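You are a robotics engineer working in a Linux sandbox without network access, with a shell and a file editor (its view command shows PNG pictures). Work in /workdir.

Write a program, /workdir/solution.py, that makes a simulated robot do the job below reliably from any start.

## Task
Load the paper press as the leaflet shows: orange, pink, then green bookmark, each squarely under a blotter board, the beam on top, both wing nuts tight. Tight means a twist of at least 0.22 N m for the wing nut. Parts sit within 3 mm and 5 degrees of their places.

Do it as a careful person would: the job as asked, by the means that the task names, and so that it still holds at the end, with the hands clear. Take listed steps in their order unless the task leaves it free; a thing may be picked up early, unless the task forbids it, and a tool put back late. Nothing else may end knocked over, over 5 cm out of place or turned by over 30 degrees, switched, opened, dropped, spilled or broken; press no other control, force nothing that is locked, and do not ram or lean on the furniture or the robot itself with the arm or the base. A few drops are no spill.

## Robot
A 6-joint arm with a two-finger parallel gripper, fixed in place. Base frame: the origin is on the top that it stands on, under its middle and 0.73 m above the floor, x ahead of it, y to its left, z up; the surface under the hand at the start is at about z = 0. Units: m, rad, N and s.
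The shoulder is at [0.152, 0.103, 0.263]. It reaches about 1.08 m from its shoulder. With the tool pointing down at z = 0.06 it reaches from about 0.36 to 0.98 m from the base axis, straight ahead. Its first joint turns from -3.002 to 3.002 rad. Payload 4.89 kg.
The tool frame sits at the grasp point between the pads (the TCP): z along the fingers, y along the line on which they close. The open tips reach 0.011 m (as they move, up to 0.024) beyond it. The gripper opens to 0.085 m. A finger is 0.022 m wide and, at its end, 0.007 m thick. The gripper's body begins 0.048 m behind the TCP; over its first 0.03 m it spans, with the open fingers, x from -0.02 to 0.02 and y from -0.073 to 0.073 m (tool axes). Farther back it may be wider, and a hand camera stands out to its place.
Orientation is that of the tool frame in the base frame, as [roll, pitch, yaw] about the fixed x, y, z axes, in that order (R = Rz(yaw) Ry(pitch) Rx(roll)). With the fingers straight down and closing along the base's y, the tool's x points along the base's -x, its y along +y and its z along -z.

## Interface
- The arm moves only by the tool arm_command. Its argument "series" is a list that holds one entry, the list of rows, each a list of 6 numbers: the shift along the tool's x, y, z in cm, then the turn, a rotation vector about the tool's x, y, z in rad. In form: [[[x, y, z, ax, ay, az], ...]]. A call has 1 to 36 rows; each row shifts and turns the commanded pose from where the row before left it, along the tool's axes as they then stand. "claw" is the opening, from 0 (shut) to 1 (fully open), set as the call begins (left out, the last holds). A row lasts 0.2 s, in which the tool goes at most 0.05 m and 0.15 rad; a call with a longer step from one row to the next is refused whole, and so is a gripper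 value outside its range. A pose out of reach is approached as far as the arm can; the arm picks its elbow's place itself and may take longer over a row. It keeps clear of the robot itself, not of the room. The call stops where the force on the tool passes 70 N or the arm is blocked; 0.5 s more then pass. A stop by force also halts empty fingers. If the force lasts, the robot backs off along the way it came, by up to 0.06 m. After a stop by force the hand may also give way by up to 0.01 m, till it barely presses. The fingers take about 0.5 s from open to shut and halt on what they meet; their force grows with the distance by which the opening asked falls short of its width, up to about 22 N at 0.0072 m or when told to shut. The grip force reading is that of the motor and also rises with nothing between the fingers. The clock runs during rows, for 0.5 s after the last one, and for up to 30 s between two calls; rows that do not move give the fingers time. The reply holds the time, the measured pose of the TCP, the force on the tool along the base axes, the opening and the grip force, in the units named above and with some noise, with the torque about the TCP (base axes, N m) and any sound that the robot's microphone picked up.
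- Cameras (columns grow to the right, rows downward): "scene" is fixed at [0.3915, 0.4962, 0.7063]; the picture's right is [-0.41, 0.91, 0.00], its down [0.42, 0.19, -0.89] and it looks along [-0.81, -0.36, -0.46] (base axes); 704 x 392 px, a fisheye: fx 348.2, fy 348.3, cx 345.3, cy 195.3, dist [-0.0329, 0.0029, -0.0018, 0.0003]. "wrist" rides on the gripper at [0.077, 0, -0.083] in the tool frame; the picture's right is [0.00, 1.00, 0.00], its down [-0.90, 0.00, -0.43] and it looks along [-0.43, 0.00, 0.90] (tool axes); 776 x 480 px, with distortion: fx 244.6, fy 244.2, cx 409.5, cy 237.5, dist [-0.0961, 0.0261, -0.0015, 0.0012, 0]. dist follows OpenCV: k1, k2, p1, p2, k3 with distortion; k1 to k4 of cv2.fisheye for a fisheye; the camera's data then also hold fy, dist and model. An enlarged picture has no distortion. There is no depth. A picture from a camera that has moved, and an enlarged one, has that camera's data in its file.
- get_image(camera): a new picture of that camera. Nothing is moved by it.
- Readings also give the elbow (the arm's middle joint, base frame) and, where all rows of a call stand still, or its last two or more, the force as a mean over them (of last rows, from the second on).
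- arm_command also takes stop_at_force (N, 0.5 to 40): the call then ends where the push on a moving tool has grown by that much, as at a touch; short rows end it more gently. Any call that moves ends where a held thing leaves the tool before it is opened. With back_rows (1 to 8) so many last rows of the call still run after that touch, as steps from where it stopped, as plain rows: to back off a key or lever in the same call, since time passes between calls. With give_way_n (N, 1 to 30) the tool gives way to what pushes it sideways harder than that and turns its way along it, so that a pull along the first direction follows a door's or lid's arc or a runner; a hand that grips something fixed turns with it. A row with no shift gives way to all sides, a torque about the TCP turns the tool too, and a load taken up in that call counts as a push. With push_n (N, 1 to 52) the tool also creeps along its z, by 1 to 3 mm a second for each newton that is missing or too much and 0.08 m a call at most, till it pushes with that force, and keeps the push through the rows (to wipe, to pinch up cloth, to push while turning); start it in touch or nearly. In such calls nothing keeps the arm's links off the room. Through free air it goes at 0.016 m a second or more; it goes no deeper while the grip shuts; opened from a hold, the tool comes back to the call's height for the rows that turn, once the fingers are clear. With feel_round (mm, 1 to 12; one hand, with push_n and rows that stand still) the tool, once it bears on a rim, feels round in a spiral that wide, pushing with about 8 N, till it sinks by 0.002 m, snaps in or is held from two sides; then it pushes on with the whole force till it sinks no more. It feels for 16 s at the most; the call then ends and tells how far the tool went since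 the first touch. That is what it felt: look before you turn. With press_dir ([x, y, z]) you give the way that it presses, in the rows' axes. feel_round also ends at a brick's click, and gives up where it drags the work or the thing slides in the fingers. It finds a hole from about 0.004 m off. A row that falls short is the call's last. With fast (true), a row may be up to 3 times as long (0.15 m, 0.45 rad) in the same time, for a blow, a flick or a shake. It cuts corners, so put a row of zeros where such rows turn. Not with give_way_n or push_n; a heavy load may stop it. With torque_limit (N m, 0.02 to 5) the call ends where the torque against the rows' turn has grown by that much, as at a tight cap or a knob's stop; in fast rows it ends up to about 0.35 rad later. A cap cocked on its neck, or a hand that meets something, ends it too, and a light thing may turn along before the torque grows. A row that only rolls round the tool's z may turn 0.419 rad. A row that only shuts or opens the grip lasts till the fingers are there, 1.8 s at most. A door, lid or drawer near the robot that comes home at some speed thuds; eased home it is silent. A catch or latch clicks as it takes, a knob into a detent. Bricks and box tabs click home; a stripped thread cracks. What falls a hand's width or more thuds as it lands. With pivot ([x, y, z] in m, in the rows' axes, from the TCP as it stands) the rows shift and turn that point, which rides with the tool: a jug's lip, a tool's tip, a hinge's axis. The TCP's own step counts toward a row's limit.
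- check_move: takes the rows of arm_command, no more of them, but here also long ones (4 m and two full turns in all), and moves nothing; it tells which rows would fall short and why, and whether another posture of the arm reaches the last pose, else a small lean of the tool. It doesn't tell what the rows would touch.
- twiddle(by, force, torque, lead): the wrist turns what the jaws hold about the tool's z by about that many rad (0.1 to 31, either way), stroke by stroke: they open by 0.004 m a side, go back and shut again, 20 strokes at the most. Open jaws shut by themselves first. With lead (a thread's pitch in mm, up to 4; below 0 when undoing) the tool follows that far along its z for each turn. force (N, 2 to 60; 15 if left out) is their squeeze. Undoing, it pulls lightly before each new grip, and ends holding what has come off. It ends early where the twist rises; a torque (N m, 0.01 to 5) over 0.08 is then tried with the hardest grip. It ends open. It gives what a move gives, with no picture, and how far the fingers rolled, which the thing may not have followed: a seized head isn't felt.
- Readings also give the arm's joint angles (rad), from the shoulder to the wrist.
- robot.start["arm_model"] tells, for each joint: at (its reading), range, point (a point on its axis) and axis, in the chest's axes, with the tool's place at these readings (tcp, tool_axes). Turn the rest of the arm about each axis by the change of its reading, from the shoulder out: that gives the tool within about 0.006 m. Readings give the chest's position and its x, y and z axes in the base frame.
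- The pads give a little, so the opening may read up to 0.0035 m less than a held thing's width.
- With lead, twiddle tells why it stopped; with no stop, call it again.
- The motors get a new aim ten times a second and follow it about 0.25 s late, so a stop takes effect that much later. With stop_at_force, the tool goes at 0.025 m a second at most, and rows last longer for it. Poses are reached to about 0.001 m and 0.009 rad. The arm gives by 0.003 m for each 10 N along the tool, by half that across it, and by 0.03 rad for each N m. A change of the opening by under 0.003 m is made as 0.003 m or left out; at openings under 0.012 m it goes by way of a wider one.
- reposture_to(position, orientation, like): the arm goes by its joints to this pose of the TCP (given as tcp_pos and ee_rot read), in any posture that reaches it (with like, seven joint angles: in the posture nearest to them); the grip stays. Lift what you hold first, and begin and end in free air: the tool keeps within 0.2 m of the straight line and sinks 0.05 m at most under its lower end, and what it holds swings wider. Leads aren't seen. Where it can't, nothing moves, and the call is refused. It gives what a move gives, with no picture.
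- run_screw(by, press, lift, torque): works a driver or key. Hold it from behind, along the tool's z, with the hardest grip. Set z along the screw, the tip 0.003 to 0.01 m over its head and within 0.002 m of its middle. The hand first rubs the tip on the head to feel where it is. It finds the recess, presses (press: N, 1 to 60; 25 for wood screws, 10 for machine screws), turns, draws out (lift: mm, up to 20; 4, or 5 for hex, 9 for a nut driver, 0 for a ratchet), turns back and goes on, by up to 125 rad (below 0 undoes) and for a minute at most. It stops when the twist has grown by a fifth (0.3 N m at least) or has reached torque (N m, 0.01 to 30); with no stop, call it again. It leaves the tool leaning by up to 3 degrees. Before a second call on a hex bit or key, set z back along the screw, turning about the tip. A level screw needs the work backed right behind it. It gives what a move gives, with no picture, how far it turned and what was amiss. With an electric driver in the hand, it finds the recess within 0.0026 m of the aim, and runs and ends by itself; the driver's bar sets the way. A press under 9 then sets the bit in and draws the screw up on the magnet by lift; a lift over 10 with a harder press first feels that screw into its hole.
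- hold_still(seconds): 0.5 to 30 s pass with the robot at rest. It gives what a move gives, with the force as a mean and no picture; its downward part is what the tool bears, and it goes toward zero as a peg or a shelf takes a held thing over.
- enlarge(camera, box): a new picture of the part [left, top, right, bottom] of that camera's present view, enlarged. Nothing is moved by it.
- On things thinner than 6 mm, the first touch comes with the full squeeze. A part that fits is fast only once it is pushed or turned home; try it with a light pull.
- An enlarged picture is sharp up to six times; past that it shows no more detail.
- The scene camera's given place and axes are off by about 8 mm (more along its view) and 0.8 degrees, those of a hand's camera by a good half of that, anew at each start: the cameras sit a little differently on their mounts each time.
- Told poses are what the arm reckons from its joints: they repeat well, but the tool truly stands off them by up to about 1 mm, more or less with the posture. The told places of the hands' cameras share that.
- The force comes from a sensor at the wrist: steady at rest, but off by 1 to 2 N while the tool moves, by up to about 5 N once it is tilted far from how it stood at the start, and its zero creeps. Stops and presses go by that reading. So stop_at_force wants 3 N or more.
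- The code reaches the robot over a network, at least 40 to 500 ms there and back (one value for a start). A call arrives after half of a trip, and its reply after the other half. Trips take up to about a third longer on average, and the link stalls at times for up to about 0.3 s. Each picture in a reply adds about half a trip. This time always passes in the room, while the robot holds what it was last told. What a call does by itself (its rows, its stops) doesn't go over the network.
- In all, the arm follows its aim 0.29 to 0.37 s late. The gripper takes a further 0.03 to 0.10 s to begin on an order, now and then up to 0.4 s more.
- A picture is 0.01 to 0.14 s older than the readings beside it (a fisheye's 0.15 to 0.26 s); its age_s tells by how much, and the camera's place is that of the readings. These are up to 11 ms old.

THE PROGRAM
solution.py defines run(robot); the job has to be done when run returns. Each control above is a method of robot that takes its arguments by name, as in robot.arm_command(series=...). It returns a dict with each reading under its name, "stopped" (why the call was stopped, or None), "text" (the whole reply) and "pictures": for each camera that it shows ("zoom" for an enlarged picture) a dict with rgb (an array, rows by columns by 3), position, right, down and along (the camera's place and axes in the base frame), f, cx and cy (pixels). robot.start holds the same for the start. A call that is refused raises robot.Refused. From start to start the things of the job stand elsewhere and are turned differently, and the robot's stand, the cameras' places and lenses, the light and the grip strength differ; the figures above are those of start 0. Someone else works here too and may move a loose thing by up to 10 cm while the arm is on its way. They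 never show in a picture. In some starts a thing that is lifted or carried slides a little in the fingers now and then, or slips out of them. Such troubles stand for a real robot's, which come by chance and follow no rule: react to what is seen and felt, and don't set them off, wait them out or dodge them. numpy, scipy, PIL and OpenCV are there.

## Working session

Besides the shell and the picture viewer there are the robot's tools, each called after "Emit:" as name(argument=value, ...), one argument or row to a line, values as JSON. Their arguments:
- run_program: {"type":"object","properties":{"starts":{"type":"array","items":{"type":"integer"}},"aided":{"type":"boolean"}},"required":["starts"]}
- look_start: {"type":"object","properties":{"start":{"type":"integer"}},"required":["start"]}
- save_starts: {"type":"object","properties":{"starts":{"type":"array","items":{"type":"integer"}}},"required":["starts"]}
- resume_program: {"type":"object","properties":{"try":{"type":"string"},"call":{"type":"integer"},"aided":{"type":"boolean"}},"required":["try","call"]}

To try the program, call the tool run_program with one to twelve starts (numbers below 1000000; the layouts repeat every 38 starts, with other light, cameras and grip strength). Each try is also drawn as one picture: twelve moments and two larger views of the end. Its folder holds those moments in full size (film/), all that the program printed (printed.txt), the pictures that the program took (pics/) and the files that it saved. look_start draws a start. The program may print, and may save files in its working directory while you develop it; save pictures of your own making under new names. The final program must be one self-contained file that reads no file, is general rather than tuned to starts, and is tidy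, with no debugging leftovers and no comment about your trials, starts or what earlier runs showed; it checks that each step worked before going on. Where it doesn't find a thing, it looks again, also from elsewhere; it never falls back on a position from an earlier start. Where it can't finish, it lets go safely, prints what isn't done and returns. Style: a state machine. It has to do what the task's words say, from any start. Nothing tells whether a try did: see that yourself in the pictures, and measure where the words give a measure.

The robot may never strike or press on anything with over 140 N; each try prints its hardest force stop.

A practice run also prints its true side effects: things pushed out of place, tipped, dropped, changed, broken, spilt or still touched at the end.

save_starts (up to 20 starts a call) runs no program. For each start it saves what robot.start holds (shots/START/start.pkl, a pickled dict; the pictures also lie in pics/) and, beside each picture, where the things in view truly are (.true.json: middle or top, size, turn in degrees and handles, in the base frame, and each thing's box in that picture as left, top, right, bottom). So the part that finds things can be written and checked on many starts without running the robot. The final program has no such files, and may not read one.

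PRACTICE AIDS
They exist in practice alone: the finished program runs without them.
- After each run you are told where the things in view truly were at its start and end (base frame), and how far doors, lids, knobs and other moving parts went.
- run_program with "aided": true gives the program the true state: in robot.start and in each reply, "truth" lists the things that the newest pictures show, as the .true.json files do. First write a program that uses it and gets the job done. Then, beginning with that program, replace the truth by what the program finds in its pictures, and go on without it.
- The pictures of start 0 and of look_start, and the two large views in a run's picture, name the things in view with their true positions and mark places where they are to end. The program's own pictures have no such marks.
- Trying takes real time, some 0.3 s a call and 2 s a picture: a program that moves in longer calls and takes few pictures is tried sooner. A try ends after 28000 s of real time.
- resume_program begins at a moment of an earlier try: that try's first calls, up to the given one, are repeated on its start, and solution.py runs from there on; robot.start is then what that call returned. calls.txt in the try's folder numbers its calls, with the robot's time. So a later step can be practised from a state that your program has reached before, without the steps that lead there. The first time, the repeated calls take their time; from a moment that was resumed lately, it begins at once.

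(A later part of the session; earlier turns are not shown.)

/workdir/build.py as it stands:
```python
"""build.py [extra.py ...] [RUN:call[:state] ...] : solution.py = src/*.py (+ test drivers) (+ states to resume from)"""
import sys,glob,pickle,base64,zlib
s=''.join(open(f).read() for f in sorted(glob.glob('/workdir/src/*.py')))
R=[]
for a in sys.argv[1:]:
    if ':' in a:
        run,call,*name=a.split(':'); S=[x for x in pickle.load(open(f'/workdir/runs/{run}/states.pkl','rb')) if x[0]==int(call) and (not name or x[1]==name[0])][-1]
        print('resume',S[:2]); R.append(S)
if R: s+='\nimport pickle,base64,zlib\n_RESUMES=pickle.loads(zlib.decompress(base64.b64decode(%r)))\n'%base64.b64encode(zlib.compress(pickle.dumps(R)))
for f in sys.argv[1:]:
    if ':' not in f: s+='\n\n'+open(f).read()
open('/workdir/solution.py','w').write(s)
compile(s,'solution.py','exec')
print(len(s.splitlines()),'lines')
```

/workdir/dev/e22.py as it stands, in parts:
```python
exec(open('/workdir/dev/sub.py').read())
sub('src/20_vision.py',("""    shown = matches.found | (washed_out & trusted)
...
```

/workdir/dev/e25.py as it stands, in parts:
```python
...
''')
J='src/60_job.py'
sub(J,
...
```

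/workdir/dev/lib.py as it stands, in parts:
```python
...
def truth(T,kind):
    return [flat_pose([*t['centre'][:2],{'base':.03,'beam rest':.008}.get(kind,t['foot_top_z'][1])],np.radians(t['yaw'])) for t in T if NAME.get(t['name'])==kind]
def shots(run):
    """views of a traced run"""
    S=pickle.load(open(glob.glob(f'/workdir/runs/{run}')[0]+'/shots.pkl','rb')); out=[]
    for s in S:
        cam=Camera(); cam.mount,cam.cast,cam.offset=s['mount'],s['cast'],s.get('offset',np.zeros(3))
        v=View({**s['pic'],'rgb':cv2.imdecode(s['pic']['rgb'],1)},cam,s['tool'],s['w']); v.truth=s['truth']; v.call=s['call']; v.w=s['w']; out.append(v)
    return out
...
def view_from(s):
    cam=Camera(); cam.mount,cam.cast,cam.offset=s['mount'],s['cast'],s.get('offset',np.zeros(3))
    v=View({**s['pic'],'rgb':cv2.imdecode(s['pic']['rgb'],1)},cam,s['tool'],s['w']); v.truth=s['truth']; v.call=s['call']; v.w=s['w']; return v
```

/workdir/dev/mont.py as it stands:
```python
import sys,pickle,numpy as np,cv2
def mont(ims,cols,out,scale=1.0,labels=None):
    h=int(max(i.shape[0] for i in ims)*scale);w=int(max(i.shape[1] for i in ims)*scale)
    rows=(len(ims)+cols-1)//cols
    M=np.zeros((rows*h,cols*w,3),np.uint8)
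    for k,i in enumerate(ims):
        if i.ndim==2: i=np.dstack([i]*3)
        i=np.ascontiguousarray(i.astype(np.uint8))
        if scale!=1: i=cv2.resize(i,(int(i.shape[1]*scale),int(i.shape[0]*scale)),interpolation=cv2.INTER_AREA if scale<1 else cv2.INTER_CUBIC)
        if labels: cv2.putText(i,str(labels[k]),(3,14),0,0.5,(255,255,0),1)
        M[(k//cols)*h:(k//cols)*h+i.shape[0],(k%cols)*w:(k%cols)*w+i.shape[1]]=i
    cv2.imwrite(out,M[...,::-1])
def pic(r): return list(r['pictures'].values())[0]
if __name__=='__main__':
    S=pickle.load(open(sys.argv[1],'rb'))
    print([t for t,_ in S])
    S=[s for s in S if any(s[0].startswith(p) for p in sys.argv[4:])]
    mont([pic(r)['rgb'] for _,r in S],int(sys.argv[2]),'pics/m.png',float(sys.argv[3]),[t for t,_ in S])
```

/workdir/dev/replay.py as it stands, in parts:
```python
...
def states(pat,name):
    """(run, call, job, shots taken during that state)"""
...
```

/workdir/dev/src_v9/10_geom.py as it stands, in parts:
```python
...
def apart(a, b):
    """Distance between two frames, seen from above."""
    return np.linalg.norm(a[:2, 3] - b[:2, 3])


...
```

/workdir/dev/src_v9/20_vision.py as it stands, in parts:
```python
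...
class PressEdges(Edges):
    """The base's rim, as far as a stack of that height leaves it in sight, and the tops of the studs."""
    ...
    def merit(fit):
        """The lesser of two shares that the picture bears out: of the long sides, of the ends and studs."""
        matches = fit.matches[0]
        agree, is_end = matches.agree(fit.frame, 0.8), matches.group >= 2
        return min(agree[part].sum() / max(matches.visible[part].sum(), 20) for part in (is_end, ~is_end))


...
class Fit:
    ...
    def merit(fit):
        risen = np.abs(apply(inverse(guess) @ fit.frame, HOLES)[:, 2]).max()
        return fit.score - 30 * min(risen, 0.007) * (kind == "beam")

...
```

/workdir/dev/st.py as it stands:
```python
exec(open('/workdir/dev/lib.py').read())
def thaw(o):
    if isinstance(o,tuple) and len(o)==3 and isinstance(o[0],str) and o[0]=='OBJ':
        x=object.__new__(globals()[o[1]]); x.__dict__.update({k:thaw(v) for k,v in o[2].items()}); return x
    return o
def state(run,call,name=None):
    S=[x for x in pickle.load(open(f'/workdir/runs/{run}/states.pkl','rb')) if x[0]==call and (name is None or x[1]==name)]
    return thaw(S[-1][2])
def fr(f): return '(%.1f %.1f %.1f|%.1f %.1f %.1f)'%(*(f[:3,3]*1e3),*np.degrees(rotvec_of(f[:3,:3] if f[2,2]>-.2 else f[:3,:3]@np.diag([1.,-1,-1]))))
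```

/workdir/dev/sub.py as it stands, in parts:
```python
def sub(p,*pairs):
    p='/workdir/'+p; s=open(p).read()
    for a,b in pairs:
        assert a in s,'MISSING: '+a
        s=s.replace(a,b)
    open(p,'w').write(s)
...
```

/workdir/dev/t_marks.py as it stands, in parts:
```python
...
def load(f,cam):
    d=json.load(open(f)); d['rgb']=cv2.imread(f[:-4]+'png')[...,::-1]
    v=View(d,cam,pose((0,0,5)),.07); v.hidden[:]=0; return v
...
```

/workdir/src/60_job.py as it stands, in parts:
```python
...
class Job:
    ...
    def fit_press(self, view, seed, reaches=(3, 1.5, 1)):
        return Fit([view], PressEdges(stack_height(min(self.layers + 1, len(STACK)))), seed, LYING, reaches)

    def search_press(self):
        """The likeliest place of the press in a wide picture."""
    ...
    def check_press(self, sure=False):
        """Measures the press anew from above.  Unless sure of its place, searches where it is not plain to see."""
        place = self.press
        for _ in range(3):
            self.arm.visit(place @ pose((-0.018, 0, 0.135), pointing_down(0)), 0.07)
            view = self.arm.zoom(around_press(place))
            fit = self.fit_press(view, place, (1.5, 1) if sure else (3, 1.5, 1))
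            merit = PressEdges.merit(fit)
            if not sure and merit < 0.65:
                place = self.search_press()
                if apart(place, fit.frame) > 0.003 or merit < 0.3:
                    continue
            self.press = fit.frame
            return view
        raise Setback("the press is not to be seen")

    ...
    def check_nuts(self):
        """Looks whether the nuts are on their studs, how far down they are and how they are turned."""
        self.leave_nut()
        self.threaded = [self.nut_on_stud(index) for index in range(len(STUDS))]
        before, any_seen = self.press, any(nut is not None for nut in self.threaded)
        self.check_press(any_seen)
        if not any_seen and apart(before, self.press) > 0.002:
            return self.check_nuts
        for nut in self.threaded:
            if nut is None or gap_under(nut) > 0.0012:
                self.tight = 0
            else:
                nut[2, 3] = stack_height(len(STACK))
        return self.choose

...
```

```bash
cd /workdir && cat dev/lib.py | head -30; cat > dev/t_sure.py <<'E'
exec(open('/workdir/dev/st.py').read())
from multiprocessing import Pool
def one(d):
    run=d.split('/')[-1]
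    try: S=pickle.load(open(d+'/shots.pkl','rb')); ST=pickle.load(open(d+'/states.pkl','rb'))
    except Exception: return ''
    out=[]
    for c,name,fz in [x for x in ST if x[1]=='check_nuts'][:5]:
        j=thaw(fz); sh=[x for x in S if x['call']>c][:8]
        if len(sh)<7: continue
        v=view_from(sh[6]); 
        if abs(v.tool[2,3]-.165)>.005: continue
        out.append('%d:%.2f'%(sum(n is not None for n in j.threaded),PressEdges.merit(j.fit_press(v,j.press,(1.5,1)))))
    return run+' '+' '.join(out)
with Pool(4) as P: print('\n'.join(filter(None,P.map(one,sorted(glob.glob('/workdir/runs/081_*')+glob.glob('/workdir/runs/060_*'))))))
E
time python dev/t_sure.py
```

```text
import sys,glob,pickle,time
sys.path.insert(0,'/workdir/dev')
for _f in sorted(glob.glob('/workdir/src/*.py')): exec(compile(open(_f).read(),_f,'exec'))
from mont import mont,pic
np.set_printoptions(precision=2,suppress=True,linewidth=170)
def mkview(r,cam): return View(pic(r),cam,pose(*r['tool']),r.get('w',.085))
def draw(view,fits,scale=1):
    im=cv2.resize(np.clip(view.rgb,0,255).astype(np.uint8),None,fx=scale,fy=scale)
    for f in fits:
        for m in f.matches:
            if m.view is view:
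                u=view.project(apply(f.frame,m.points));ag=m.agree(f.frame,0.5)
                for p,a,v in zip(u,ag,m.visible): cv2.circle(im,tuple(np.round((p+.5)*scale-.5).astype(int)),1,(0,255,0) if a else (255,0,0) if v else (0,0,255),-1)
    return im
def data():
    for f in sorted(glob.glob('/workdir/runs/012_*/shots.pkl')): yield int(f.split('start')[1].split('/')[0]),pickle.load(open(f,'rb'))
NAME={'press base':'base','blotter board':'board','press beam':'beam','beam rest':'beam rest','orange bookmark':'orange','pink bookmark':'pink','green bookmark':'green'}
def truth(T,kind):
    return [flat_pose([*t['centre'][:2],{'base':.03,'beam rest':.008}.get(kind,t['foot_top_z'][1])],np.radians(t['yaw'])) for t in T if NAME.get(t['name'])==kind]
def shots(run):
    """views of a traced run"""
    S=pickle.load(open(glob.glob(f'/workdir/runs/{run}')[0]+'/shots.pkl','rb')); out=[]
    for s in S:
        cam=Camera(); cam.mount,cam.cast,cam.offset=s['mount'],s['cast'],s.get('offset',np.zeros(3))
        v=View({**s['pic'],'rgb':cv2.imdecode(s['pic']['rgb'],1)},cam,s['tool'],s['w']); v.truth=s['truth']; v.call=s['call']; v.w=s['w']; out.append(v)
    return out
def F6(x,y,z,a,b,c): return pose(np.array([x,y,z])/1e3,turn(np.radians([a,b,c])))
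def view_from(s):
    cam=Camera(); cam.mount,cam.cast,cam.offset=s['mount'],s['cast'],s.get('offset',np.zeros(3))
    v=View({**s['pic'],'rgb':cv2.imdecode(s['pic']['rgb'],1)},cam,s['tool'],s['w']); v.truth=s['truth']; v.call=s['call']; v.w=s['w']; return v
060_start268 1:0.89 2:0.93 2:0.82
060_start271 1:0.86 2:0.86 2:0.86
060_start274 1:0.88 2:0.92 2:0.95
060_start277 1:0.93 2:0.95 2:0.92
060_start280 1:0.93 2:0.93 2:0.95
060_start283 1:0.93 2:0.89 2:0.93
060_start286 1:0.88 2:0.88 2:0.92
060_start289 1:0.89 2:0.93 2:0.93
060_start292 1:0.93 2:0.93 2:0.89
060_start295 
060_start298 1:0.86 2:0.95 2:0.96
060_start301 1:0.82 2:0.93 2:0.89
081_start424 1:0.86 2:0.89 2:0.95 2:0.16 1:0.18
081_start425 1:0.93 2:0.93 2:0.95 2:0.20 1:0.20
081_start426 1:0.93 2:0.79 2:0.71
081_start427 1:0.88 2:0.96 2:0.96
081_start428 1:0.93 1:0.93 2:0.89 2:0.89
081_start429 1:0.91 2:0.95 2:0.89
081_start430 1:0.89 2:0.96 2:0.89
081_start431 1:0.95 2:0.98 2:0.89
real	0m2.335s
user	0m2.254s
sys	0m1.478s
```

```bash
cd /workdir && python - <<'E'
exec(open('/workdir/dev/sub.py').read())
sub('src/60_job.py',('''        """Measures the press anew from above.  Unless sure of its place, searches where it is not plain to see."""''',
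'''        """Measures the press anew from above, and searches where it is not plain to see there.
        When sure of its place, a fainter likeness will do."""'''),
("            if not sure and merit < 0.65:","            if merit < (0.3 if sure else 0.65):"),
("""        before, any_seen = self.press, any(nut is not None for nut in self.threaded)
        self.check_press(any_seen)
        if not any_seen and apart(before, self.press) > 0.002:""","""        before, seen = self.press, [nut is not None for nut in self.threaded]
        self.check_press(any(seen))
        if not all(seen) and apart(before, self.press) > 0.002:"""))
E
cat > dev/t_sure2.py <<'E'
exec(open('/workdir/dev/st.py').read())
for run in ('081_start424','081_start425'):
    d='/workdir/runs/'+run; S=pickle.load(open(d+'/shots.pkl','rb')); ST=pickle.load(open(d+'/states.pkl','rb'))
    c,_,fz=[x for x in ST if x[1]=='check_nuts'][3]; j=thaw(fz); later=[x for x in S if x['call']>c]
    wide=[x for x in later if x['pic'].get('dist') is not None][:2]
    print(run,'believed',fr(j.press),'true',fr(truth(later[6]['truth'],'base')[0]),len(wide))
    for x in wide+[later[6]]:
        j.arm.look=lambda: view_from(x); p=j.search_press()
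        print('   ',x['pic'].get('dist') is not None,np.round(x['tool'][:3,3],3),fr(p),round(PressEdges.merit(j.fit_press(view_from(later[6]),p,(1.5,1))),2))
E
python dev/t_sure2.py
```

```text
081_start424 believed (244.5 -478.5 29.6|0.0 0.0 90.3) true (232.0 -479.0 30.0|0.0 0.0 -97.0) 2
    True [ 0.31 -0.22  0.14] (242.5 -366.5 29.6|0.0 0.0 77.5) 0.0
    True [ 0.21 -0.55  0.17] (230.2 -490.6 29.6|0.0 0.0 82.8) 0.1
    False [ 0.24 -0.5   0.17] (231.9 -478.5 29.6|0.0 0.0 82.8) 0.8
081_start425 believed (245.9 -528.1 29.6|0.0 0.0 90.0) true (235.0 -528.0 30.0|0.0 0.0 -97.0) 2
    True [ 0.31 -0.3   0.14] (337.3 -435.0 29.6|0.0 0.0 87.6) 0.0
    True [ 0.21 -0.6   0.17] (235.0 -527.8 29.6|0.0 0.0 83.2) 0.75
    False [ 0.25 -0.55  0.17] (235.2 -527.6 29.6|0.0 0.0 83.2) 0.75
```

```bash
cd /workdir && python - <<'E'
exec(open('/workdir/dev/sub.py').read())
sub('src/60_job.py',("                if apart(place, fit.frame) > 0.003 or merit < 0.3:","                if apart(place, fit.frame) > 0.003 or (merit < 0.3 and not sure):"))
E
python build.py && awk 'length>120{print FNR}' solution.py; diff solution.py dev/final_080.py
```

```text
2068 lines
1356,1357c1356
<         """Measures the press anew from above, and searches where it is not plain to see there.
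<         When sure of its place, a fainter likeness will do."""
---
>         """Measures the press anew from above.  Unless sure of its place, searches where it is not plain to see."""
1364c1363
<             if merit < (0.3 if sure else 0.65):
---
>             if not sure and merit < 0.65:
1366c1365
<                 if apart(place, fit.frame) > 0.003 or (merit < 0.3 and not sure):
---
>                 if apart(place, fit.frame) > 0.003 or merit < 0.3:
1993,1995c1992,1994
<         before, seen = self.press, [nut is not None for nut in self.threaded]
<         self.check_press(any(seen))
<         if not all(seen) and apart(before, self.press) > 0.002:
---
>         before, any_seen = self.press, any(nut is not None for nut in self.threaded)
>         self.check_press(any_seen)
>         if not any_seen and apart(before, self.press) > 0.002:
```

Emit:
run_program(
  starts=[432,433,434,435,436,437,500,501,503,504,506,507],
)

```text
start 432: the program ran to its end; ended at 956 s after 508 calls; force stops 0; side effects: none; picture: runs/082_start432/film.png
truly, at the start (base frame, m): press base middle [0.246, -0.598, 0.046], turned -89.0 degrees; orange bookmark middle [0.309, -0.336, 0.017], turned -94.0 degrees; blotter board middle [0.212, -0.873, 0.02], turned -95.0 degrees; pink bookmark middle [0.391, -0.342, 0.017], turned -94.0 degrees; blotter board middle [0.294, -0.879, 0.02], turned -95.0 degrees; green bookmark middle [0.227, -0.33, 0.017], turned -94.0 degrees; blotter board middle [0.376, -0.886, 0.02], turned -95.0 degrees; press beam middle [0.415, -0.58, 0.017], turned -90.0 degrees; wing nut middle [0.352, -0.552, 0.017], turned 70.0 degrees; wing nut middle [0.357, -0.63, 0.019], turned -90.0 degrees; bookmark rest middle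 [0.309, -0.336, 0.008], turned -94.0 degrees; orange t-shirt middle [0.301, 0.003, 0.036], its own corners (two of the hem, then the upper outer ends) [[0.305, -0.076, 0.005], [0.297, -0.004, 0.005], [0.399, 0.052, 0.005], [0.224, -0.052, 0.005]], the middle of its top edge [0.324, 0.087, 0.009], 21% lying open; shirt basket middle [0.31, 0.0, 0.043], turned 0.0 degrees; beam rest middle [0.385, -0.58, 0.008], turned -90.0 degrees; press leaflet middle [0.564, -0.57, 0.133], turned -92.0 degrees
truly, at the end (base frame, m): press base middle [0.245, -0.596, 0.046], turned -89.0 degrees; blotter board middle [0.246, -0.597, 0.035], turned -89.0 degrees; blotter board middle [0.245, -0.596, 0.045], turned -89.0 degrees; blotter board middle [0.245, -0.596, 0.055], turned -89.0 degrees; press beam middle [0.246, -0.596, 0.068], turned -89.0 degrees; wing nut middle [0.243, -0.499, 0.088], turned 133.0 degrees; wing nut middle [0.247, -0.693, 0.088], turned 61.0 degrees; beam rest middle [0.384, -0.581, 0.008], turned -90.0 degrees; bookmark rest middle [0.309, -0.336, 0.008], turned -94.0 degrees; blotter rest middle [0.294, -0.879, 0.008], turned -95.0 degrees; press leaflet middle [0.564, -0.57, 0.133], turned -92.0 degrees
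Setback: the held part slipped out of the fingers
The press is loaded and both wing nuts are tight.

start 433: the program ran to its end; ended at 874 s after 517 calls; force stops 0; side effects: none; picture: runs/082_start433/film.png
truly, at the start (base frame, m): press base middle [0.245, -0.53, 0.046], turned -90.0 degrees; orange bookmark middle [0.301, -0.274, 0.017], turned -92.0 degrees; blotter board middle [0.234, -0.808, 0.02], turned -88.0 degrees; pink bookmark middle [0.383, -0.278, 0.017], turned -92.0 degrees; blotter board middle [0.316, -0.805, 0.02], turned -88.0 degrees; green bookmark middle [0.22, -0.271, 0.017], turned -92.0 degrees; blotter board middle [0.397, -0.802, 0.02], turned -88.0 degrees; press beam middle [0.419, -0.53, 0.017], turned -95.0 degrees; wing nut middle [0.337, -0.544, 0.017], turned -89.0 degrees; wing nut middle [0.127, -0.7, 0.009], turned 166.0 degrees; bookmark rest middle [0.301, -0.274, 0.008], turned -92.0 degrees; beam rest middle [0.389, -0.528, 0.008], turned -95.0 degrees; press leaflet middle [0.566, -0.525, 0.133], turned -90.0 degrees
truly, at the end (base frame, m): press base middle [0.245, -0.53, 0.046], turned -90.0 degrees; blotter board middle [0.245, -0.529, 0.035], turned -90.0 degrees; blotter board middle [0.245, -0.529, 0.045], turned -90.0 degrees; blotter board middle [0.246, -0.529, 0.055], turned -91.0 degrees; press beam middle [0.245, -0.529, 0.068], turned -90.0 degrees; wing nut middle [0.244, -0.627, 0.088], turned 91.0 degrees; wing nut middle [0.246, -0.433, 0.088], turned 137.0 degrees; beam rest middle [0.389, -0.528, 0.008], turned -95.0 degrees; bookmark rest middle [0.301, -0.274, 0.008], turned -92.0 degrees; blotter rest middle [0.315, -0.805, 0.008], turned -88.0 degrees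; press leaflet middle [0.566, -0.525, 0.133], turned -90.0 degrees
Setback: the held part slipped out of the fingers
The press is loaded and both wing nuts are tight.

start 434: the program ran to its end; ended at 945 s after 555 calls; force stops 0; side effects: none; picture: runs/082_start434/film.png
truly, at the start (base frame, m): press base middle [0.245, -0.43, 0.046], turned -90.0 degrees; orange bookmark middle [0.322, -0.186, 0.017], turned -88.0 degrees; blotter board middle [0.234, -0.731, 0.02], turned -91.0 degrees; pink bookmark middle [0.404, -0.183, 0.017], turned -88.0 degrees; blotter board middle [0.316, -0.732, 0.02], turned -91.0 degrees; green bookmark middle [0.24, -0.189, 0.017], turned -88.0 degrees; blotter board middle [0.398, -0.733, 0.02], turned -91.0 degrees; press beam middle [0.416, -0.446, 0.017], turned -95.0 degrees; wing nut middle [0.139, -0.496, 0.009], turned -105.0 degrees; wing nut middle [0.147, -0.394, 0.009], turned -32.0 degrees; beam rest middle [0.386, -0.443, 0.008], turned -95.0 degrees; blotter rest middle [0.316, -0.732, 0.008], turned -91.0 degrees
truly, at the end (base frame, m): press base middle [0.245, -0.429, 0.046], turned -90.0 degrees; blotter board middle [0.246, -0.429, 0.035], turned -90.0 degrees; blotter board middle [0.246, -0.429, 0.045], turned -90.0 degrees; blotter board middle [0.246, -0.429, 0.055], turned -90.0 degrees; press beam middle [0.246, -0.43, 0.068], turned -90.0 degrees; wing nut middle [0.245, -0.526, 0.088], turned 92.0 degrees; wing nut middle [0.245, -0.332, 0.088], turned 152.0 degrees; beam rest middle [0.386, -0.443, 0.008], turned -95.0 degrees; bookmark rest middle [0.322, -0.186, 0.008], turned -88.0 degrees; press leaflet middle [0.569, -0.423, 0.133], turned -90.0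 degrees; blotter rest middle [0.316, -0.732, 0.008], turned -91.0 degrees
Setback: the held part slipped out of the fingers
Setback: the blotter board does not lie in its place
The press is loaded and both wing nuts are tight.

start 435: the program ran to its end; ended at 2622 s after 1559 calls; force stops 0; side effects: none; picture: runs/082_start435/film.png
truly, at the start (base frame, m): press base middle [0.24, -0.555, 0.046], turned -90.0 degrees; orange bookmark middle [0.316, -0.288, 0.017], turned -86.0 degrees; blotter board middle [0.221, -0.819, 0.02], turned -93.0 degrees; pink bookmark middle [0.398, -0.283, 0.017], turned -86.0 degrees; blotter board middle [0.303, -0.824, 0.02], turned -93.0 degrees; green bookmark middle [0.234, -0.293, 0.017], turned -86.0 degrees; blotter board middle [0.385, -0.829, 0.02], turned -93.0 degrees; press beam middle [0.415, -0.53, 0.017], turned -90.0 degrees; wing nut middle [0.136, -0.619, 0.009], turned -132.0 degrees; wing nut middle [0.033, -0.631, 0.009], turned 10.0 degrees; press leaflet middle [0.557, -0.541, 0.133], turned -91.0 degrees; bookmark rest middle [0.316, -0.288, 0.008], turned -86.0 degrees; beam rest middle [0.385, -0.53, 0.008], turned -90.0 degrees
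truly, at the end (base frame, m): press base middle [0.24, -0.553, 0.046], turned -90.0 degrees; blotter board middle [0.24, -0.552, 0.036], turned -90.0 degrees; blotter board middle [0.24, -0.553, 0.046], turned -90.0 degrees; blotter board middle [0.24, -0.552, 0.056], turned -89.0 degrees; press beam middle [0.24, -0.553, 0.069], turned -90.0 degrees; wing nut middle [0.24, -0.456, 0.089], turned 57.0 degrees; beam rest middle [0.385, -0.53, 0.008], turned -90.0 degrees; blotter rest middle [0.303, -0.824, 0.008], turned -93.0 degrees; press leaflet middle [0.557, -0.541, 0.133], turned -91.0 degrees; bookmark rest middle [0.316, -0.288, 0.008], turned -86.0 degrees
Setback: the held part slipped out of the fingers
Setback: a wing nut was not found
Setback: a wing nut was not found
Setback: a wing nut was not found
Setback: a wing nut was not found
Setback: a wing nut was not found
Setback: a wing nut was not found
Setback: a wing nut was not found
Setback: a wing nut was not found
Setback: a wing nut was not found
Setback: a wing nut was not found
Setback: the held part slipped out of the fingers
Setback: a wing nut was not found
Setback: a wing nut was not found
Setback: a wing nut was not found
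Setback: a wing nut was not found
Setback: a wing nut was not found
Setback: a wing nut was not found
Setback: a wing nut was not found
Setback: a wing nut was not found
Setback: a wing nut was not found
Setback: a wing nut was not found
Setback: a wing nut was not found
Setback: a wing nut was not found
Setback: a wing nut was not found
Setback: a wing nut was not found
Setback: a wing nut was not found
Setback: a wing nut was not found
Setback: a wing nut was not found
Setback: a wing nut was not found
Setback: a wing nut was not found
Setback: a wing nut was not found
Setback: a wing nut was not found
Setback: a wing nut was not found
Not done: put a wing nut on its stud, tighten the wing nuts

start 436: the program ran to its end; ended at 936 s after 552 calls; force stops 0; side effects: none; picture: runs/082_start436/film.png
truly, at the start (base frame, m): press base middle [0.245, -0.53, 0.046], turned -90.0 degrees; orange bookmark middle [0.315, -0.285, 0.017], turned -90.0 degrees; blotter board middle [0.229, -0.819, 0.02], turned -88.0 degrees; pink bookmark middle [0.397, -0.285, 0.017], turned -90.0 degrees; blotter board middle [0.311, -0.817, 0.02], turned -88.0 degrees; green bookmark middle [0.233, -0.285, 0.017], turned -90.0 degrees; blotter board middle [0.393, -0.814, 0.02], turned -88.0 degrees; press beam middle [0.417, -0.52, 0.017], turned -88.0 degrees; wing nut middle [0.319, -0.608, 0.009], turned -130.0 degrees; wing nut middle [0.145, -0.359, 0.009], turned -20.0 degrees; bookmark rest middle [0.315, -0.285, 0.008], turned -90.0 degrees; orange t-shirt middle [0.301, 0.053, 0.036], its own corners (two of the hem, then the upper outer ends) [[0.305, -0.026, 0.005], [0.297, 0.046, 0.005], [0.399, 0.102, 0.005], [0.224, -0.002, 0.005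]], the middle of its top edge [0.324, 0.137, 0.009], 21% lying open; shirt basket middle [0.31, 0.05, 0.043], turned 0.0 degrees; press leaflet middle [0.564, -0.52, 0.133], turned -89.0 degrees; beam rest middle [0.387, -0.521, 0.008], turned -88.0 degrees
truly, at the end (base frame, m): press base middle [0.245, -0.528, 0.046], turned -90.0 degrees; blotter board middle [0.245, -0.528, 0.035], turned -90.0 degrees; blotter board middle [0.245, -0.528, 0.045], turned -90.0 degrees; blotter board middle [0.245, -0.529, 0.055], turned -90.0 degrees; press beam middle [0.246, -0.529, 0.068], turned -90.0 degrees; wing nut middle [0.245, -0.625, 0.088], turned -88.0 degrees; wing nut middle [0.245, -0.431, 0.088], turned 155.0 degrees; beam rest middle [0.387, -0.52, 0.008], turned -88.0 degrees; bookmark rest middle [0.315, -0.285, 0.008], turned -90.0 degrees; blotter rest middle [0.311, -0.817, 0.008], turned -88.0 degrees; press leaflet middle [0.564, -0.52, 0.133], turned -89.0 degrees
Setback: the held part slipped out of the fingers
Setback: the held part slipped out of the fingers
Setback: the orange bookmark does not lie in its place
The press is loaded and both wing nuts are tight.

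start 437: the program ran to its end; ended at 1233 s after 698 calls; force stops 0; side effects: none; picture: runs/082_start437/film.png
truly, at the start (base frame, m): press base middle [0.245, -0.53, 0.046], turned -90.0 degrees; orange bookmark middle [0.297, -0.274, 0.017], turned -99.0 degrees; blotter board middle [0.233, -0.825, 0.02], turned -93.0 degrees; pink bookmark middle [0.378, -0.287, 0.017], turned -99.0 degrees; blotter board middle [0.315, -0.829, 0.02], turned -93.0 degrees; green bookmark middle [0.216, -0.261, 0.017], turned -99.0 degrees; blotter board middle [0.397, -0.833, 0.02], turned -93.0 degrees; press beam middle [0.415, -0.53, 0.017], turned -90.0 degrees; wing nut middle [0.34, -0.396, 0.011], turned -19.0 degrees; wing nut middle [0.358, -0.557, 0.017], turned 69.0 degrees; beam rest middle [0.385, -0.53, 0.008], turned -90.0 degrees; bookmark rest middle [0.297, -0.274, 0.008], turned -99.0 degrees
truly, at the end (base frame, m): press base middle [0.245, -0.529, 0.046], turned -90.0 degrees; blotter board middle [0.245, -0.529, 0.035], turned -90.0 degrees; blotter board middle [0.245, -0.529, 0.045], turned -90.0 degrees; blotter board middle [0.244, -0.529, 0.055], turned -90.0 degrees; press beam middle [0.246, -0.53, 0.068], turned -90.0 degrees; wing nut middle [0.245, -0.626, 0.088], turned 90.0 degrees; wing nut middle [0.245, -0.432, 0.088], turned 125.0 degrees; beam rest middle [0.385, -0.53, 0.008], turned -90.0 degrees; bookmark rest middle [0.297, -0.274, 0.008], turned -99.0 degrees; press leaflet middle [0.563, -0.547, 0.133], turned -89.0 degrees; blotter rest middle [0.315, -0.829, 0.008], turned -93.0 degrees
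Setback: the held part slipped out of the fingers
Setback: the orange bookmark does not lie in its place
Setback: the held part slipped out of the fingers
Setback: the blotter board does not lie in its place
Setback: the fingers came down on something at the blotter board
Setback: the fingers came down on something at the blotter board
Setback: the blotter board was not found
Setback: the blotter board was not found
Setback: the blotter board was not found
Setback: the held part slipped out of the fingers
The press is loaded and both wing nuts are tight.

start 500: the program ran to its end; ended at 1068 s after 504 calls; force stops 0; side effects: none; picture: runs/082_start500/film.png
truly, at the start (base frame, m): press base middle [0.245, -0.48, 0.046], turned -90.0 degrees; orange bookmark middle [0.319, -0.24, 0.017], turned -98.0 degrees; blotter board middle [0.241, -0.762, 0.02], turned -92.0 degrees; pink bookmark middle [0.4, -0.251, 0.017], turned -98.0 degrees; blotter board middle [0.323, -0.765, 0.02], turned -92.0 degrees; green bookmark middle [0.238, -0.228, 0.017], turned -98.0 degrees; blotter board middle [0.405, -0.768, 0.02], turned -92.0 degrees; press beam middle [0.415, -0.48, 0.017], turned -90.0 degrees; wing nut middle [0.119, -0.385, 0.009], turned 102.0 degrees; wing nut middle [0.34, -0.585, 0.017], turned 150.0 degrees; bookmark rest middle [0.319, -0.24, 0.008], turned -98.0 degrees; press leaflet middle [0.571, -0.458, 0.133], turned -92.0 degrees; orange t-shirt middle [0.301, 0.103, 0.036], its own corners (two of the hem, then the upper outer ends) [[0.305, 0.024, 0.005], [0.297, 0.096, 0.005], [0.399, 0.152, 0.005], [0.224, 0.048, 0.005]], the middle of its top edge [0.324, 0.187, 0.009], 21% lying open; shirt basket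 middle [0.31, 0.1, 0.043], turned 0.0 degrees; beam rest middle [0.385, -0.48, 0.008], turned -90.0 degrees
truly, at the end (base frame, m): press base middle [0.245, -0.479, 0.046], turned -90.0 degrees; blotter board middle [0.245, -0.479, 0.035], turned -90.0 degrees; blotter board middle [0.245, -0.479, 0.045], turned -90.0 degrees; blotter board middle [0.245, -0.48, 0.055], turned -90.0 degrees; press beam middle [0.245, -0.479, 0.068], turned -90.0 degrees; wing nut middle [0.245, -0.382, 0.088], turned 131.0 degrees; wing nut middle [0.245, -0.576, 0.088], turned 95.0 degrees; beam rest middle [0.385, -0.48, 0.008], turned -90.0 degrees; bookmark rest middle [0.319, -0.24, 0.008], turned -98.0 degrees; blotter rest middle [0.323, -0.765, 0.008], turned -92.0 degrees; press leaflet middle [0.571, -0.458, 0.133], turned -92.0 degrees
The press is loaded and both wing nuts are tight.

start 501: the program ran to its end; ended at 1298 s after 757 calls; force stops 0; side effects: none; picture: runs/082_start501/film.png
truly, at the start (base frame, m): press base middle [0.245, -0.53, 0.046], turned -90.0 degrees; orange bookmark middle [0.32, -0.274, 0.017], turned -90.0 degrees; blotter board middle [0.238, -0.819, 0.02], turned -94.0 degrees; pink bookmark middle [0.402, -0.274, 0.017], turned -90.0 degrees; blotter board middle [0.32, -0.824, 0.02], turned -94.0 degrees; green bookmark middle [0.238, -0.274, 0.017], turned -90.0 degrees; blotter board middle [0.401, -0.83, 0.02], turned -94.0 degrees; press beam middle [0.415, -0.53, 0.017], turned -90.0 degrees; wing nut middle [0.118, -0.581, 0.009], turned 132.0 degrees; wing nut middle [0.038, -0.641, 0.009], turned 144.0 degrees; bookmark rest middle [0.32, -0.274, 0.008], turned -90.0 degrees;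 press leaflet middle [0.562, -0.53, 0.133], turned -89.0 degrees; orange t-shirt middle [0.301, 0.053, 0.036], its own corners (two of the hem, then the upper outer ends) [[0.305, -0.026, 0.005], [0.297, 0.046, 0.005], [0.399, 0.102, 0.005], [0.224, -0.002, 0.005]], the middle of its top edge [0.324, 0.137, 0.009], 21% lying open; shirt basket middle [0.31, 0.05, 0.043], turned 0.0 degrees; beam rest middle [0.385, -0.53, 0.008], turned -90.0 degrees
truly, at the end (base frame, m): press base middle [0.245, -0.529, 0.046], turned -90.0 degrees; blotter board middle [0.245, -0.528, 0.035], turned -89.0 degrees; blotter board middle [0.244, -0.528, 0.055], turned -90.0 degrees; press beam middle [0.244, -0.528, 0.068], turned -89.0 degrees; wing nut middle [0.244, -0.432, 0.088], turned 176.0 degrees; wing nut middle [0.245, -0.626, 0.088], turned -10.0 degrees; beam rest middle [0.385, -0.53, 0.008], turned -90.0 degrees; bookmark rest middle [0.32, -0.274, 0.008], turned -90.0 degrees; press leaflet middle [0.562, -0.53, 0.133], turned -89.0 degrees; blotter rest middle [0.319, -0.824, 0.008], turned -94.0 degrees
Setback: the held part slipped out of the fingers
Setback: the held part slipped out of the fingers
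Setback: the pink bookmark does not lie in its place
Setback: the held part slipped out of the fingers
Setback: the held part slipped out of the fingers
Setback: the press is not as it was left
Setback: the held part slipped out of the fingers
Setback: the blotter board does not lie in its place
Setback: the fingers did not get a wing nut
Setback: the held part slipped out of the fingers
The press is loaded and both wing nuts are tight.

start 503: the program ran to its end; ended at 1227 s after 647 calls; force stops 0; side effects: none; picture: runs/082_start503/film.png
truly, at the start (base frame, m): press base middle [0.245, -0.53, 0.046], turned -90.0 degrees; orange bookmark middle [0.289, -0.285, 0.017], turned -87.0 degrees; blotter board middle [0.237, -0.793, 0.02], turned -96.0 degrees; pink bookmark middle [0.371, -0.28, 0.017], turned -87.0 degrees; blotter board middle [0.319, -0.802, 0.02], turned -96.0 degrees; green bookmark middle [0.207, -0.289, 0.017], turned -87.0 degrees; blotter board middle [0.4, -0.811, 0.02], turned -96.0 degrees; press beam middle [0.417, -0.509, 0.017], turned -87.0 degrees; wing nut middle [0.137, -0.475, 0.009], turned -80.0 degrees; wing nut middle [0.324, -0.525, 0.009], turned 121.0 degrees; press leaflet middle [0.565, -0.519, 0.133], turned -91.0 degrees; beam rest middle [0.387, -0.51, 0.008], turned -87.0 degrees; bookmark rest middle [0.289, -0.285, 0.008], turned -87.0 degrees
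truly, at the end (base frame, m): press base middle [0.245, -0.529, 0.046], turned -90.0 degrees; blotter board middle [0.246, -0.529, 0.035], turned -90.0 degrees; blotter board middle [0.245, -0.529, 0.045], turned -90.0 degrees; blotter board middle [0.246, -0.528, 0.055], turned -90.0 degrees; press beam middle [0.246, -0.529, 0.068], turned -90.0 degrees; wing nut middle [0.245, -0.432, 0.088], turned -43.0 degrees; wing nut middle [0.245, -0.626, 0.088], turned -89.0 degrees; beam rest middle [0.399, -0.51, 0.008], turned -87.0 degrees; bookmark rest middle [0.289, -0.285, 0.008], turned -87.0 degrees; blotter rest middle [0.319, -0.802, 0.008], turned -96.0 degrees; press leaflet middle [0.565, -0.519, 0.133], turned -91.0 degrees
Setback: the held part slipped out of the fingers
Setback: the held part slipped out of the fingers
Setback: the held part slipped out of the fingers
Setback: the held part slipped out of the fingers
The press is loaded and both wing nuts are tight.

start 504: the program ran to its end; ended at 1905 s after 1183 calls; force stops 0; side effects: none; picture: runs/082_start504/film.png
truly, at the start (base frame, m): press base middle [0.245, -0.53, 0.046], turned -90.0 degrees; orange bookmark middle [0.315, -0.277, 0.017], turned -88.0 degrees; blotter board middle [0.208, -0.797, 0.02], turned -101.0 degrees; pink bookmark middle [0.397, -0.274, 0.017], turned -88.0 degrees; blotter board middle [0.288, -0.813, 0.02], turned -101.0 degrees; green bookmark middle [0.233, -0.28, 0.017], turned -88.0 degrees; blotter board middle [0.369, -0.829, 0.02], turned -101.0 degrees; press beam middle [0.415, -0.53, 0.017], turned -90.0 degrees; wing nut middle [0.36, -0.385, 0.009], turned 4.0 degrees; bookmark rest middle [0.315, -0.277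, 0.008], turned -88.0 degrees; beam rest middle [0.385, -0.53, 0.008], turned -90.0 degrees
truly, at the end (base frame, m): press base middle [0.245, -0.529, 0.046], turned -90.0 degrees; blotter board middle [0.246, -0.529, 0.035], turned -90.0 degrees; blotter board middle [0.246, -0.529, 0.045], turned -90.0 degrees; blotter board middle [0.246, -0.529, 0.055], turned -89.0 degrees; press beam middle [0.245, -0.529, 0.068], turned -90.0 degrees; wing nut middle [0.244, -0.432, 0.088], turned 155.0 degrees; wing nut middle [0.246, -0.626, 0.088], turned -87.0 degrees; beam rest middle [0.385, -0.53, 0.008], turned -90.0 degrees; bookmark rest middle [0.315, -0.277, 0.008], turned -88.0 degrees; blotter rest middle [0.288, -0.813, 0.008], turned -101.0 degrees; press leaflet middle [0.557, -0.526, 0.133], turned -90.0 degrees
Setback: the held part slipped out of the fingers
Setback: the held part slipped out of the fingers
Setback: the held part slipped out of the fingers
Setback: the held part slipped out of the fingers
Setback: the held part slipped out of the fingers
Setback: the green bookmark does not lie in its place
Setback: the held part slipped out of the fingers
Setback: the held part slipped out of the fingers
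Setback: the fingers did not get a wing nut
Setback: the held part slipped out of the fingers
Setback: the held part slipped out of the fingers
The press is loaded and both wing nuts are tight.

start 506: the program ran to its end; ended at 880 s after 497 calls; force stops 0; side effects: none; picture: runs/082_start506/film.png
truly, at the start (base frame, m): press base middle [0.245, -0.43, 0.046], turned -90.0 degrees; orange bookmark middle [0.29, -0.186, 0.017], turned -86.0 degrees; blotter board middle [0.245, -0.715, 0.02], turned -89.0 degrees; pink bookmark middle [0.372, -0.181, 0.017], turned -86.0 degrees; blotter board middle [0.327, -0.714, 0.02], turned -89.0 degrees; green bookmark middle [0.208, -0.191, 0.017], turned -86.0 degrees; blotter board middle [0.409, -0.713, 0.02], turned -89.0 degrees; press beam middle [0.415, -0.43, 0.017], turned -90.0 degrees; wing nut middle [0.113, -0.503, 0.009], turned 173.0 degrees; wing nut middle [0.337, -0.57, 0.011], turned -174.0 degrees
truly, at the end (base frame, m): press base middle [0.244, -0.429, 0.046], turned -90.0 degrees; blotter board middle [0.244, -0.429, 0.035], turned -90.0 degrees; blotter board middle [0.244, -0.429, 0.045], turned -90.0 degrees; blotter board middle [0.245, -0.429, 0.055], turned -90.0 degrees; press beam middle [0.245, -0.429, 0.068], turned -90.0 degrees; wing nut middle [0.244, -0.332, 0.088], turned 154.0 degrees; wing nut middle [0.244, -0.526, 0.088], turned 91.0 degrees; beam rest middle [0.385, -0.43, 0.008], turned -90.0 degrees; bookmark rest middle [0.29, -0.186, 0.008], turned -86.0 degrees; blotter rest middle [0.327, -0.714, 0.008], turned -89.0 degrees; press leaflet middle [0.565, -0.413, 0.133], turned -90.0 degrees
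The press is loaded and both wing nuts are tight.

start 507: the program ran to its end; ended at 895 s after 533 calls; force stops 0; side effects: none; picture: runs/082_start507/film.png
truly, at the start (base frame, m): press base middle [0.249, -0.483, 0.046], turned -91.0 degrees; orange bookmark middle [0.302, -0.22, 0.017], turned -85.0 degrees; blotter board middle [0.239, -0.741, 0.02], turned -89.0 degrees; pink bookmark middle [0.383, -0.213, 0.017], turned -85.0 degrees; blotter board middle [0.321, -0.739, 0.02], turned -89.0 degrees; green bookmark middle [0.22, -0.227, 0.017], turned -85.0 degrees; blotter board middle [0.403, -0.737, 0.02], turned -89.0 degrees; press beam middle [0.415, -0.467, 0.017], turned -92.0 degrees; wing nut middle [0.354, -0.465, 0.017], turned -107.0 degrees; wing nut middle [0.347, -0.541, 0.017], turned 91.0 degrees; beam rest middle [0.385, -0.466, 0.008], turned -92.0 degrees; bookmark rest middle [0.302, -0.22, 0.008], turned -85.0 degrees; press leaflet middle [0.566, -0.498, 0.133], turned -92.0 degrees; blotter rest middle [0.321, -0.739, 0.008], turned -89.0 degrees
truly, at the end (base frame, m): press base middle [0.248, -0.482, 0.046], turned -91.0 degrees; blotter board middle [0.248, -0.483, 0.035], turned -90.0 degrees; blotter board middle [0.249, -0.483, 0.045], turned -91.0 degrees; blotter board middle [0.249, -0.483, 0.055], turned -91.0 degrees; press beam middle [0.249, -0.483, 0.068], turned -91.0 degrees; wing nut middle [0.249, -0.385, 0.088], turned 153.0 degrees; wing nut middle [0.247, -0.579, 0.088], turned 90.0 degrees; beam rest middle [0.386, -0.466, 0.008], turned -92.0 degrees; bookmark rest middle [0.302, -0.22, 0.008], turned -85.0 degrees; blotter rest middle [0.321, -0.739, 0.008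], turned -89.0 degrees; press leaflet middle [0.566, -0.498, 0.133], turned -92.0 degrees
The press is loaded and both wing nuts are tight.
```

```bash
cd /workdir && ls runs/082_start435 runs/082_start435/pics | head -80 && tail -40 runs/082_start435/printed.txt
```

```text
runs/082_start435:
calls.txt
film
film.png
pics
printed.txt
solution.py

runs/082_start435/pics:
000_scene.json
000_scene.png
000_wrist.json
000_wrist.png
005_wrist.json
005_wrist.png
007_zoom.json
007_zoom.png
010_zoom.json
010_zoom.png
012_zoom.json
012_zoom.png
015_zoom.json
015_zoom.png
017_zoom.json
017_zoom.png
020_zoom.json
020_zoom.png
023_zoom.json
023_zoom.png
026_zoom.json
026_zoom.png
028_zoom.json
028_zoom.png
031_zoom.json
031_zoom.png
033_zoom.json
033_zoom.png
036_zoom.json
036_zoom.png
038_zoom.json
038_zoom.png
040_zoom.json
040_zoom.png
059_zoom.json
059_zoom.png
061_zoom.json
061_zoom.png
063_zoom.json
063_zoom.png
064_wrist.json
064_wrist.png
067_zoom.json
067_zoom.png
069_zoom.json
069_zoom.png
072_zoom.json
072_zoom.png
092_zoom.json
092_zoom.png
094_zoom.json
094_zoom.png
096_zoom.json
096_zoom.png
099_zoom.json
099_zoom.png
1001_zoom.json
1001_zoom.png
1003_zoom.json
1003_zoom.png
1005_zoom.json
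1005_zoom.png
1006_wrist.json
1006_wrist.png
1008_zoom.json
1008_zoom.png
1010_zoom.json
1010_zoom.png
1012_zoom.json
1012_zoom.png
1019_zoom.json
Setback: the held part slipped out of the fingers
Setback: a wing nut was not found
Setback: a wing nut was not found
Setback: a wing nut was not found
Setback: a wing nut was not found
Setback: a wing nut was not found
Setback: a wing nut was not found
Setback: a wing nut was not found
Setback: a wing nut was not found
Setback: a wing nut was not found
Setback: a wing nut was not found
Setback: the held part slipped out of the fingers
Setback: a wing nut was not found
Setback: a wing nut was not found
Setback: a wing nut was not found
Setback: a wing nut was not found
Setback: a wing nut was not found
Setback: a wing nut was not found
Setback: a wing nut was not found
Setback: a wing nut was not found
Setback: a wing nut was not found
Setback: a wing nut was not found
Setback: a wing nut was not found
Setback: a wing nut was not found
Setback: a wing nut was not found
Setback: a wing nut was not found
Setback: a wing nut was not found
Setback: a wing nut was not found
Setback: a wing nut was not found
Setback: a wing nut was not found
Setback: a wing nut was not found
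Setback: a wing nut was not found
Setback: a wing nut was not found
Setback: a wing nut was not found
Not done: put a wing nut on its stud, tighten the wing nuts
```

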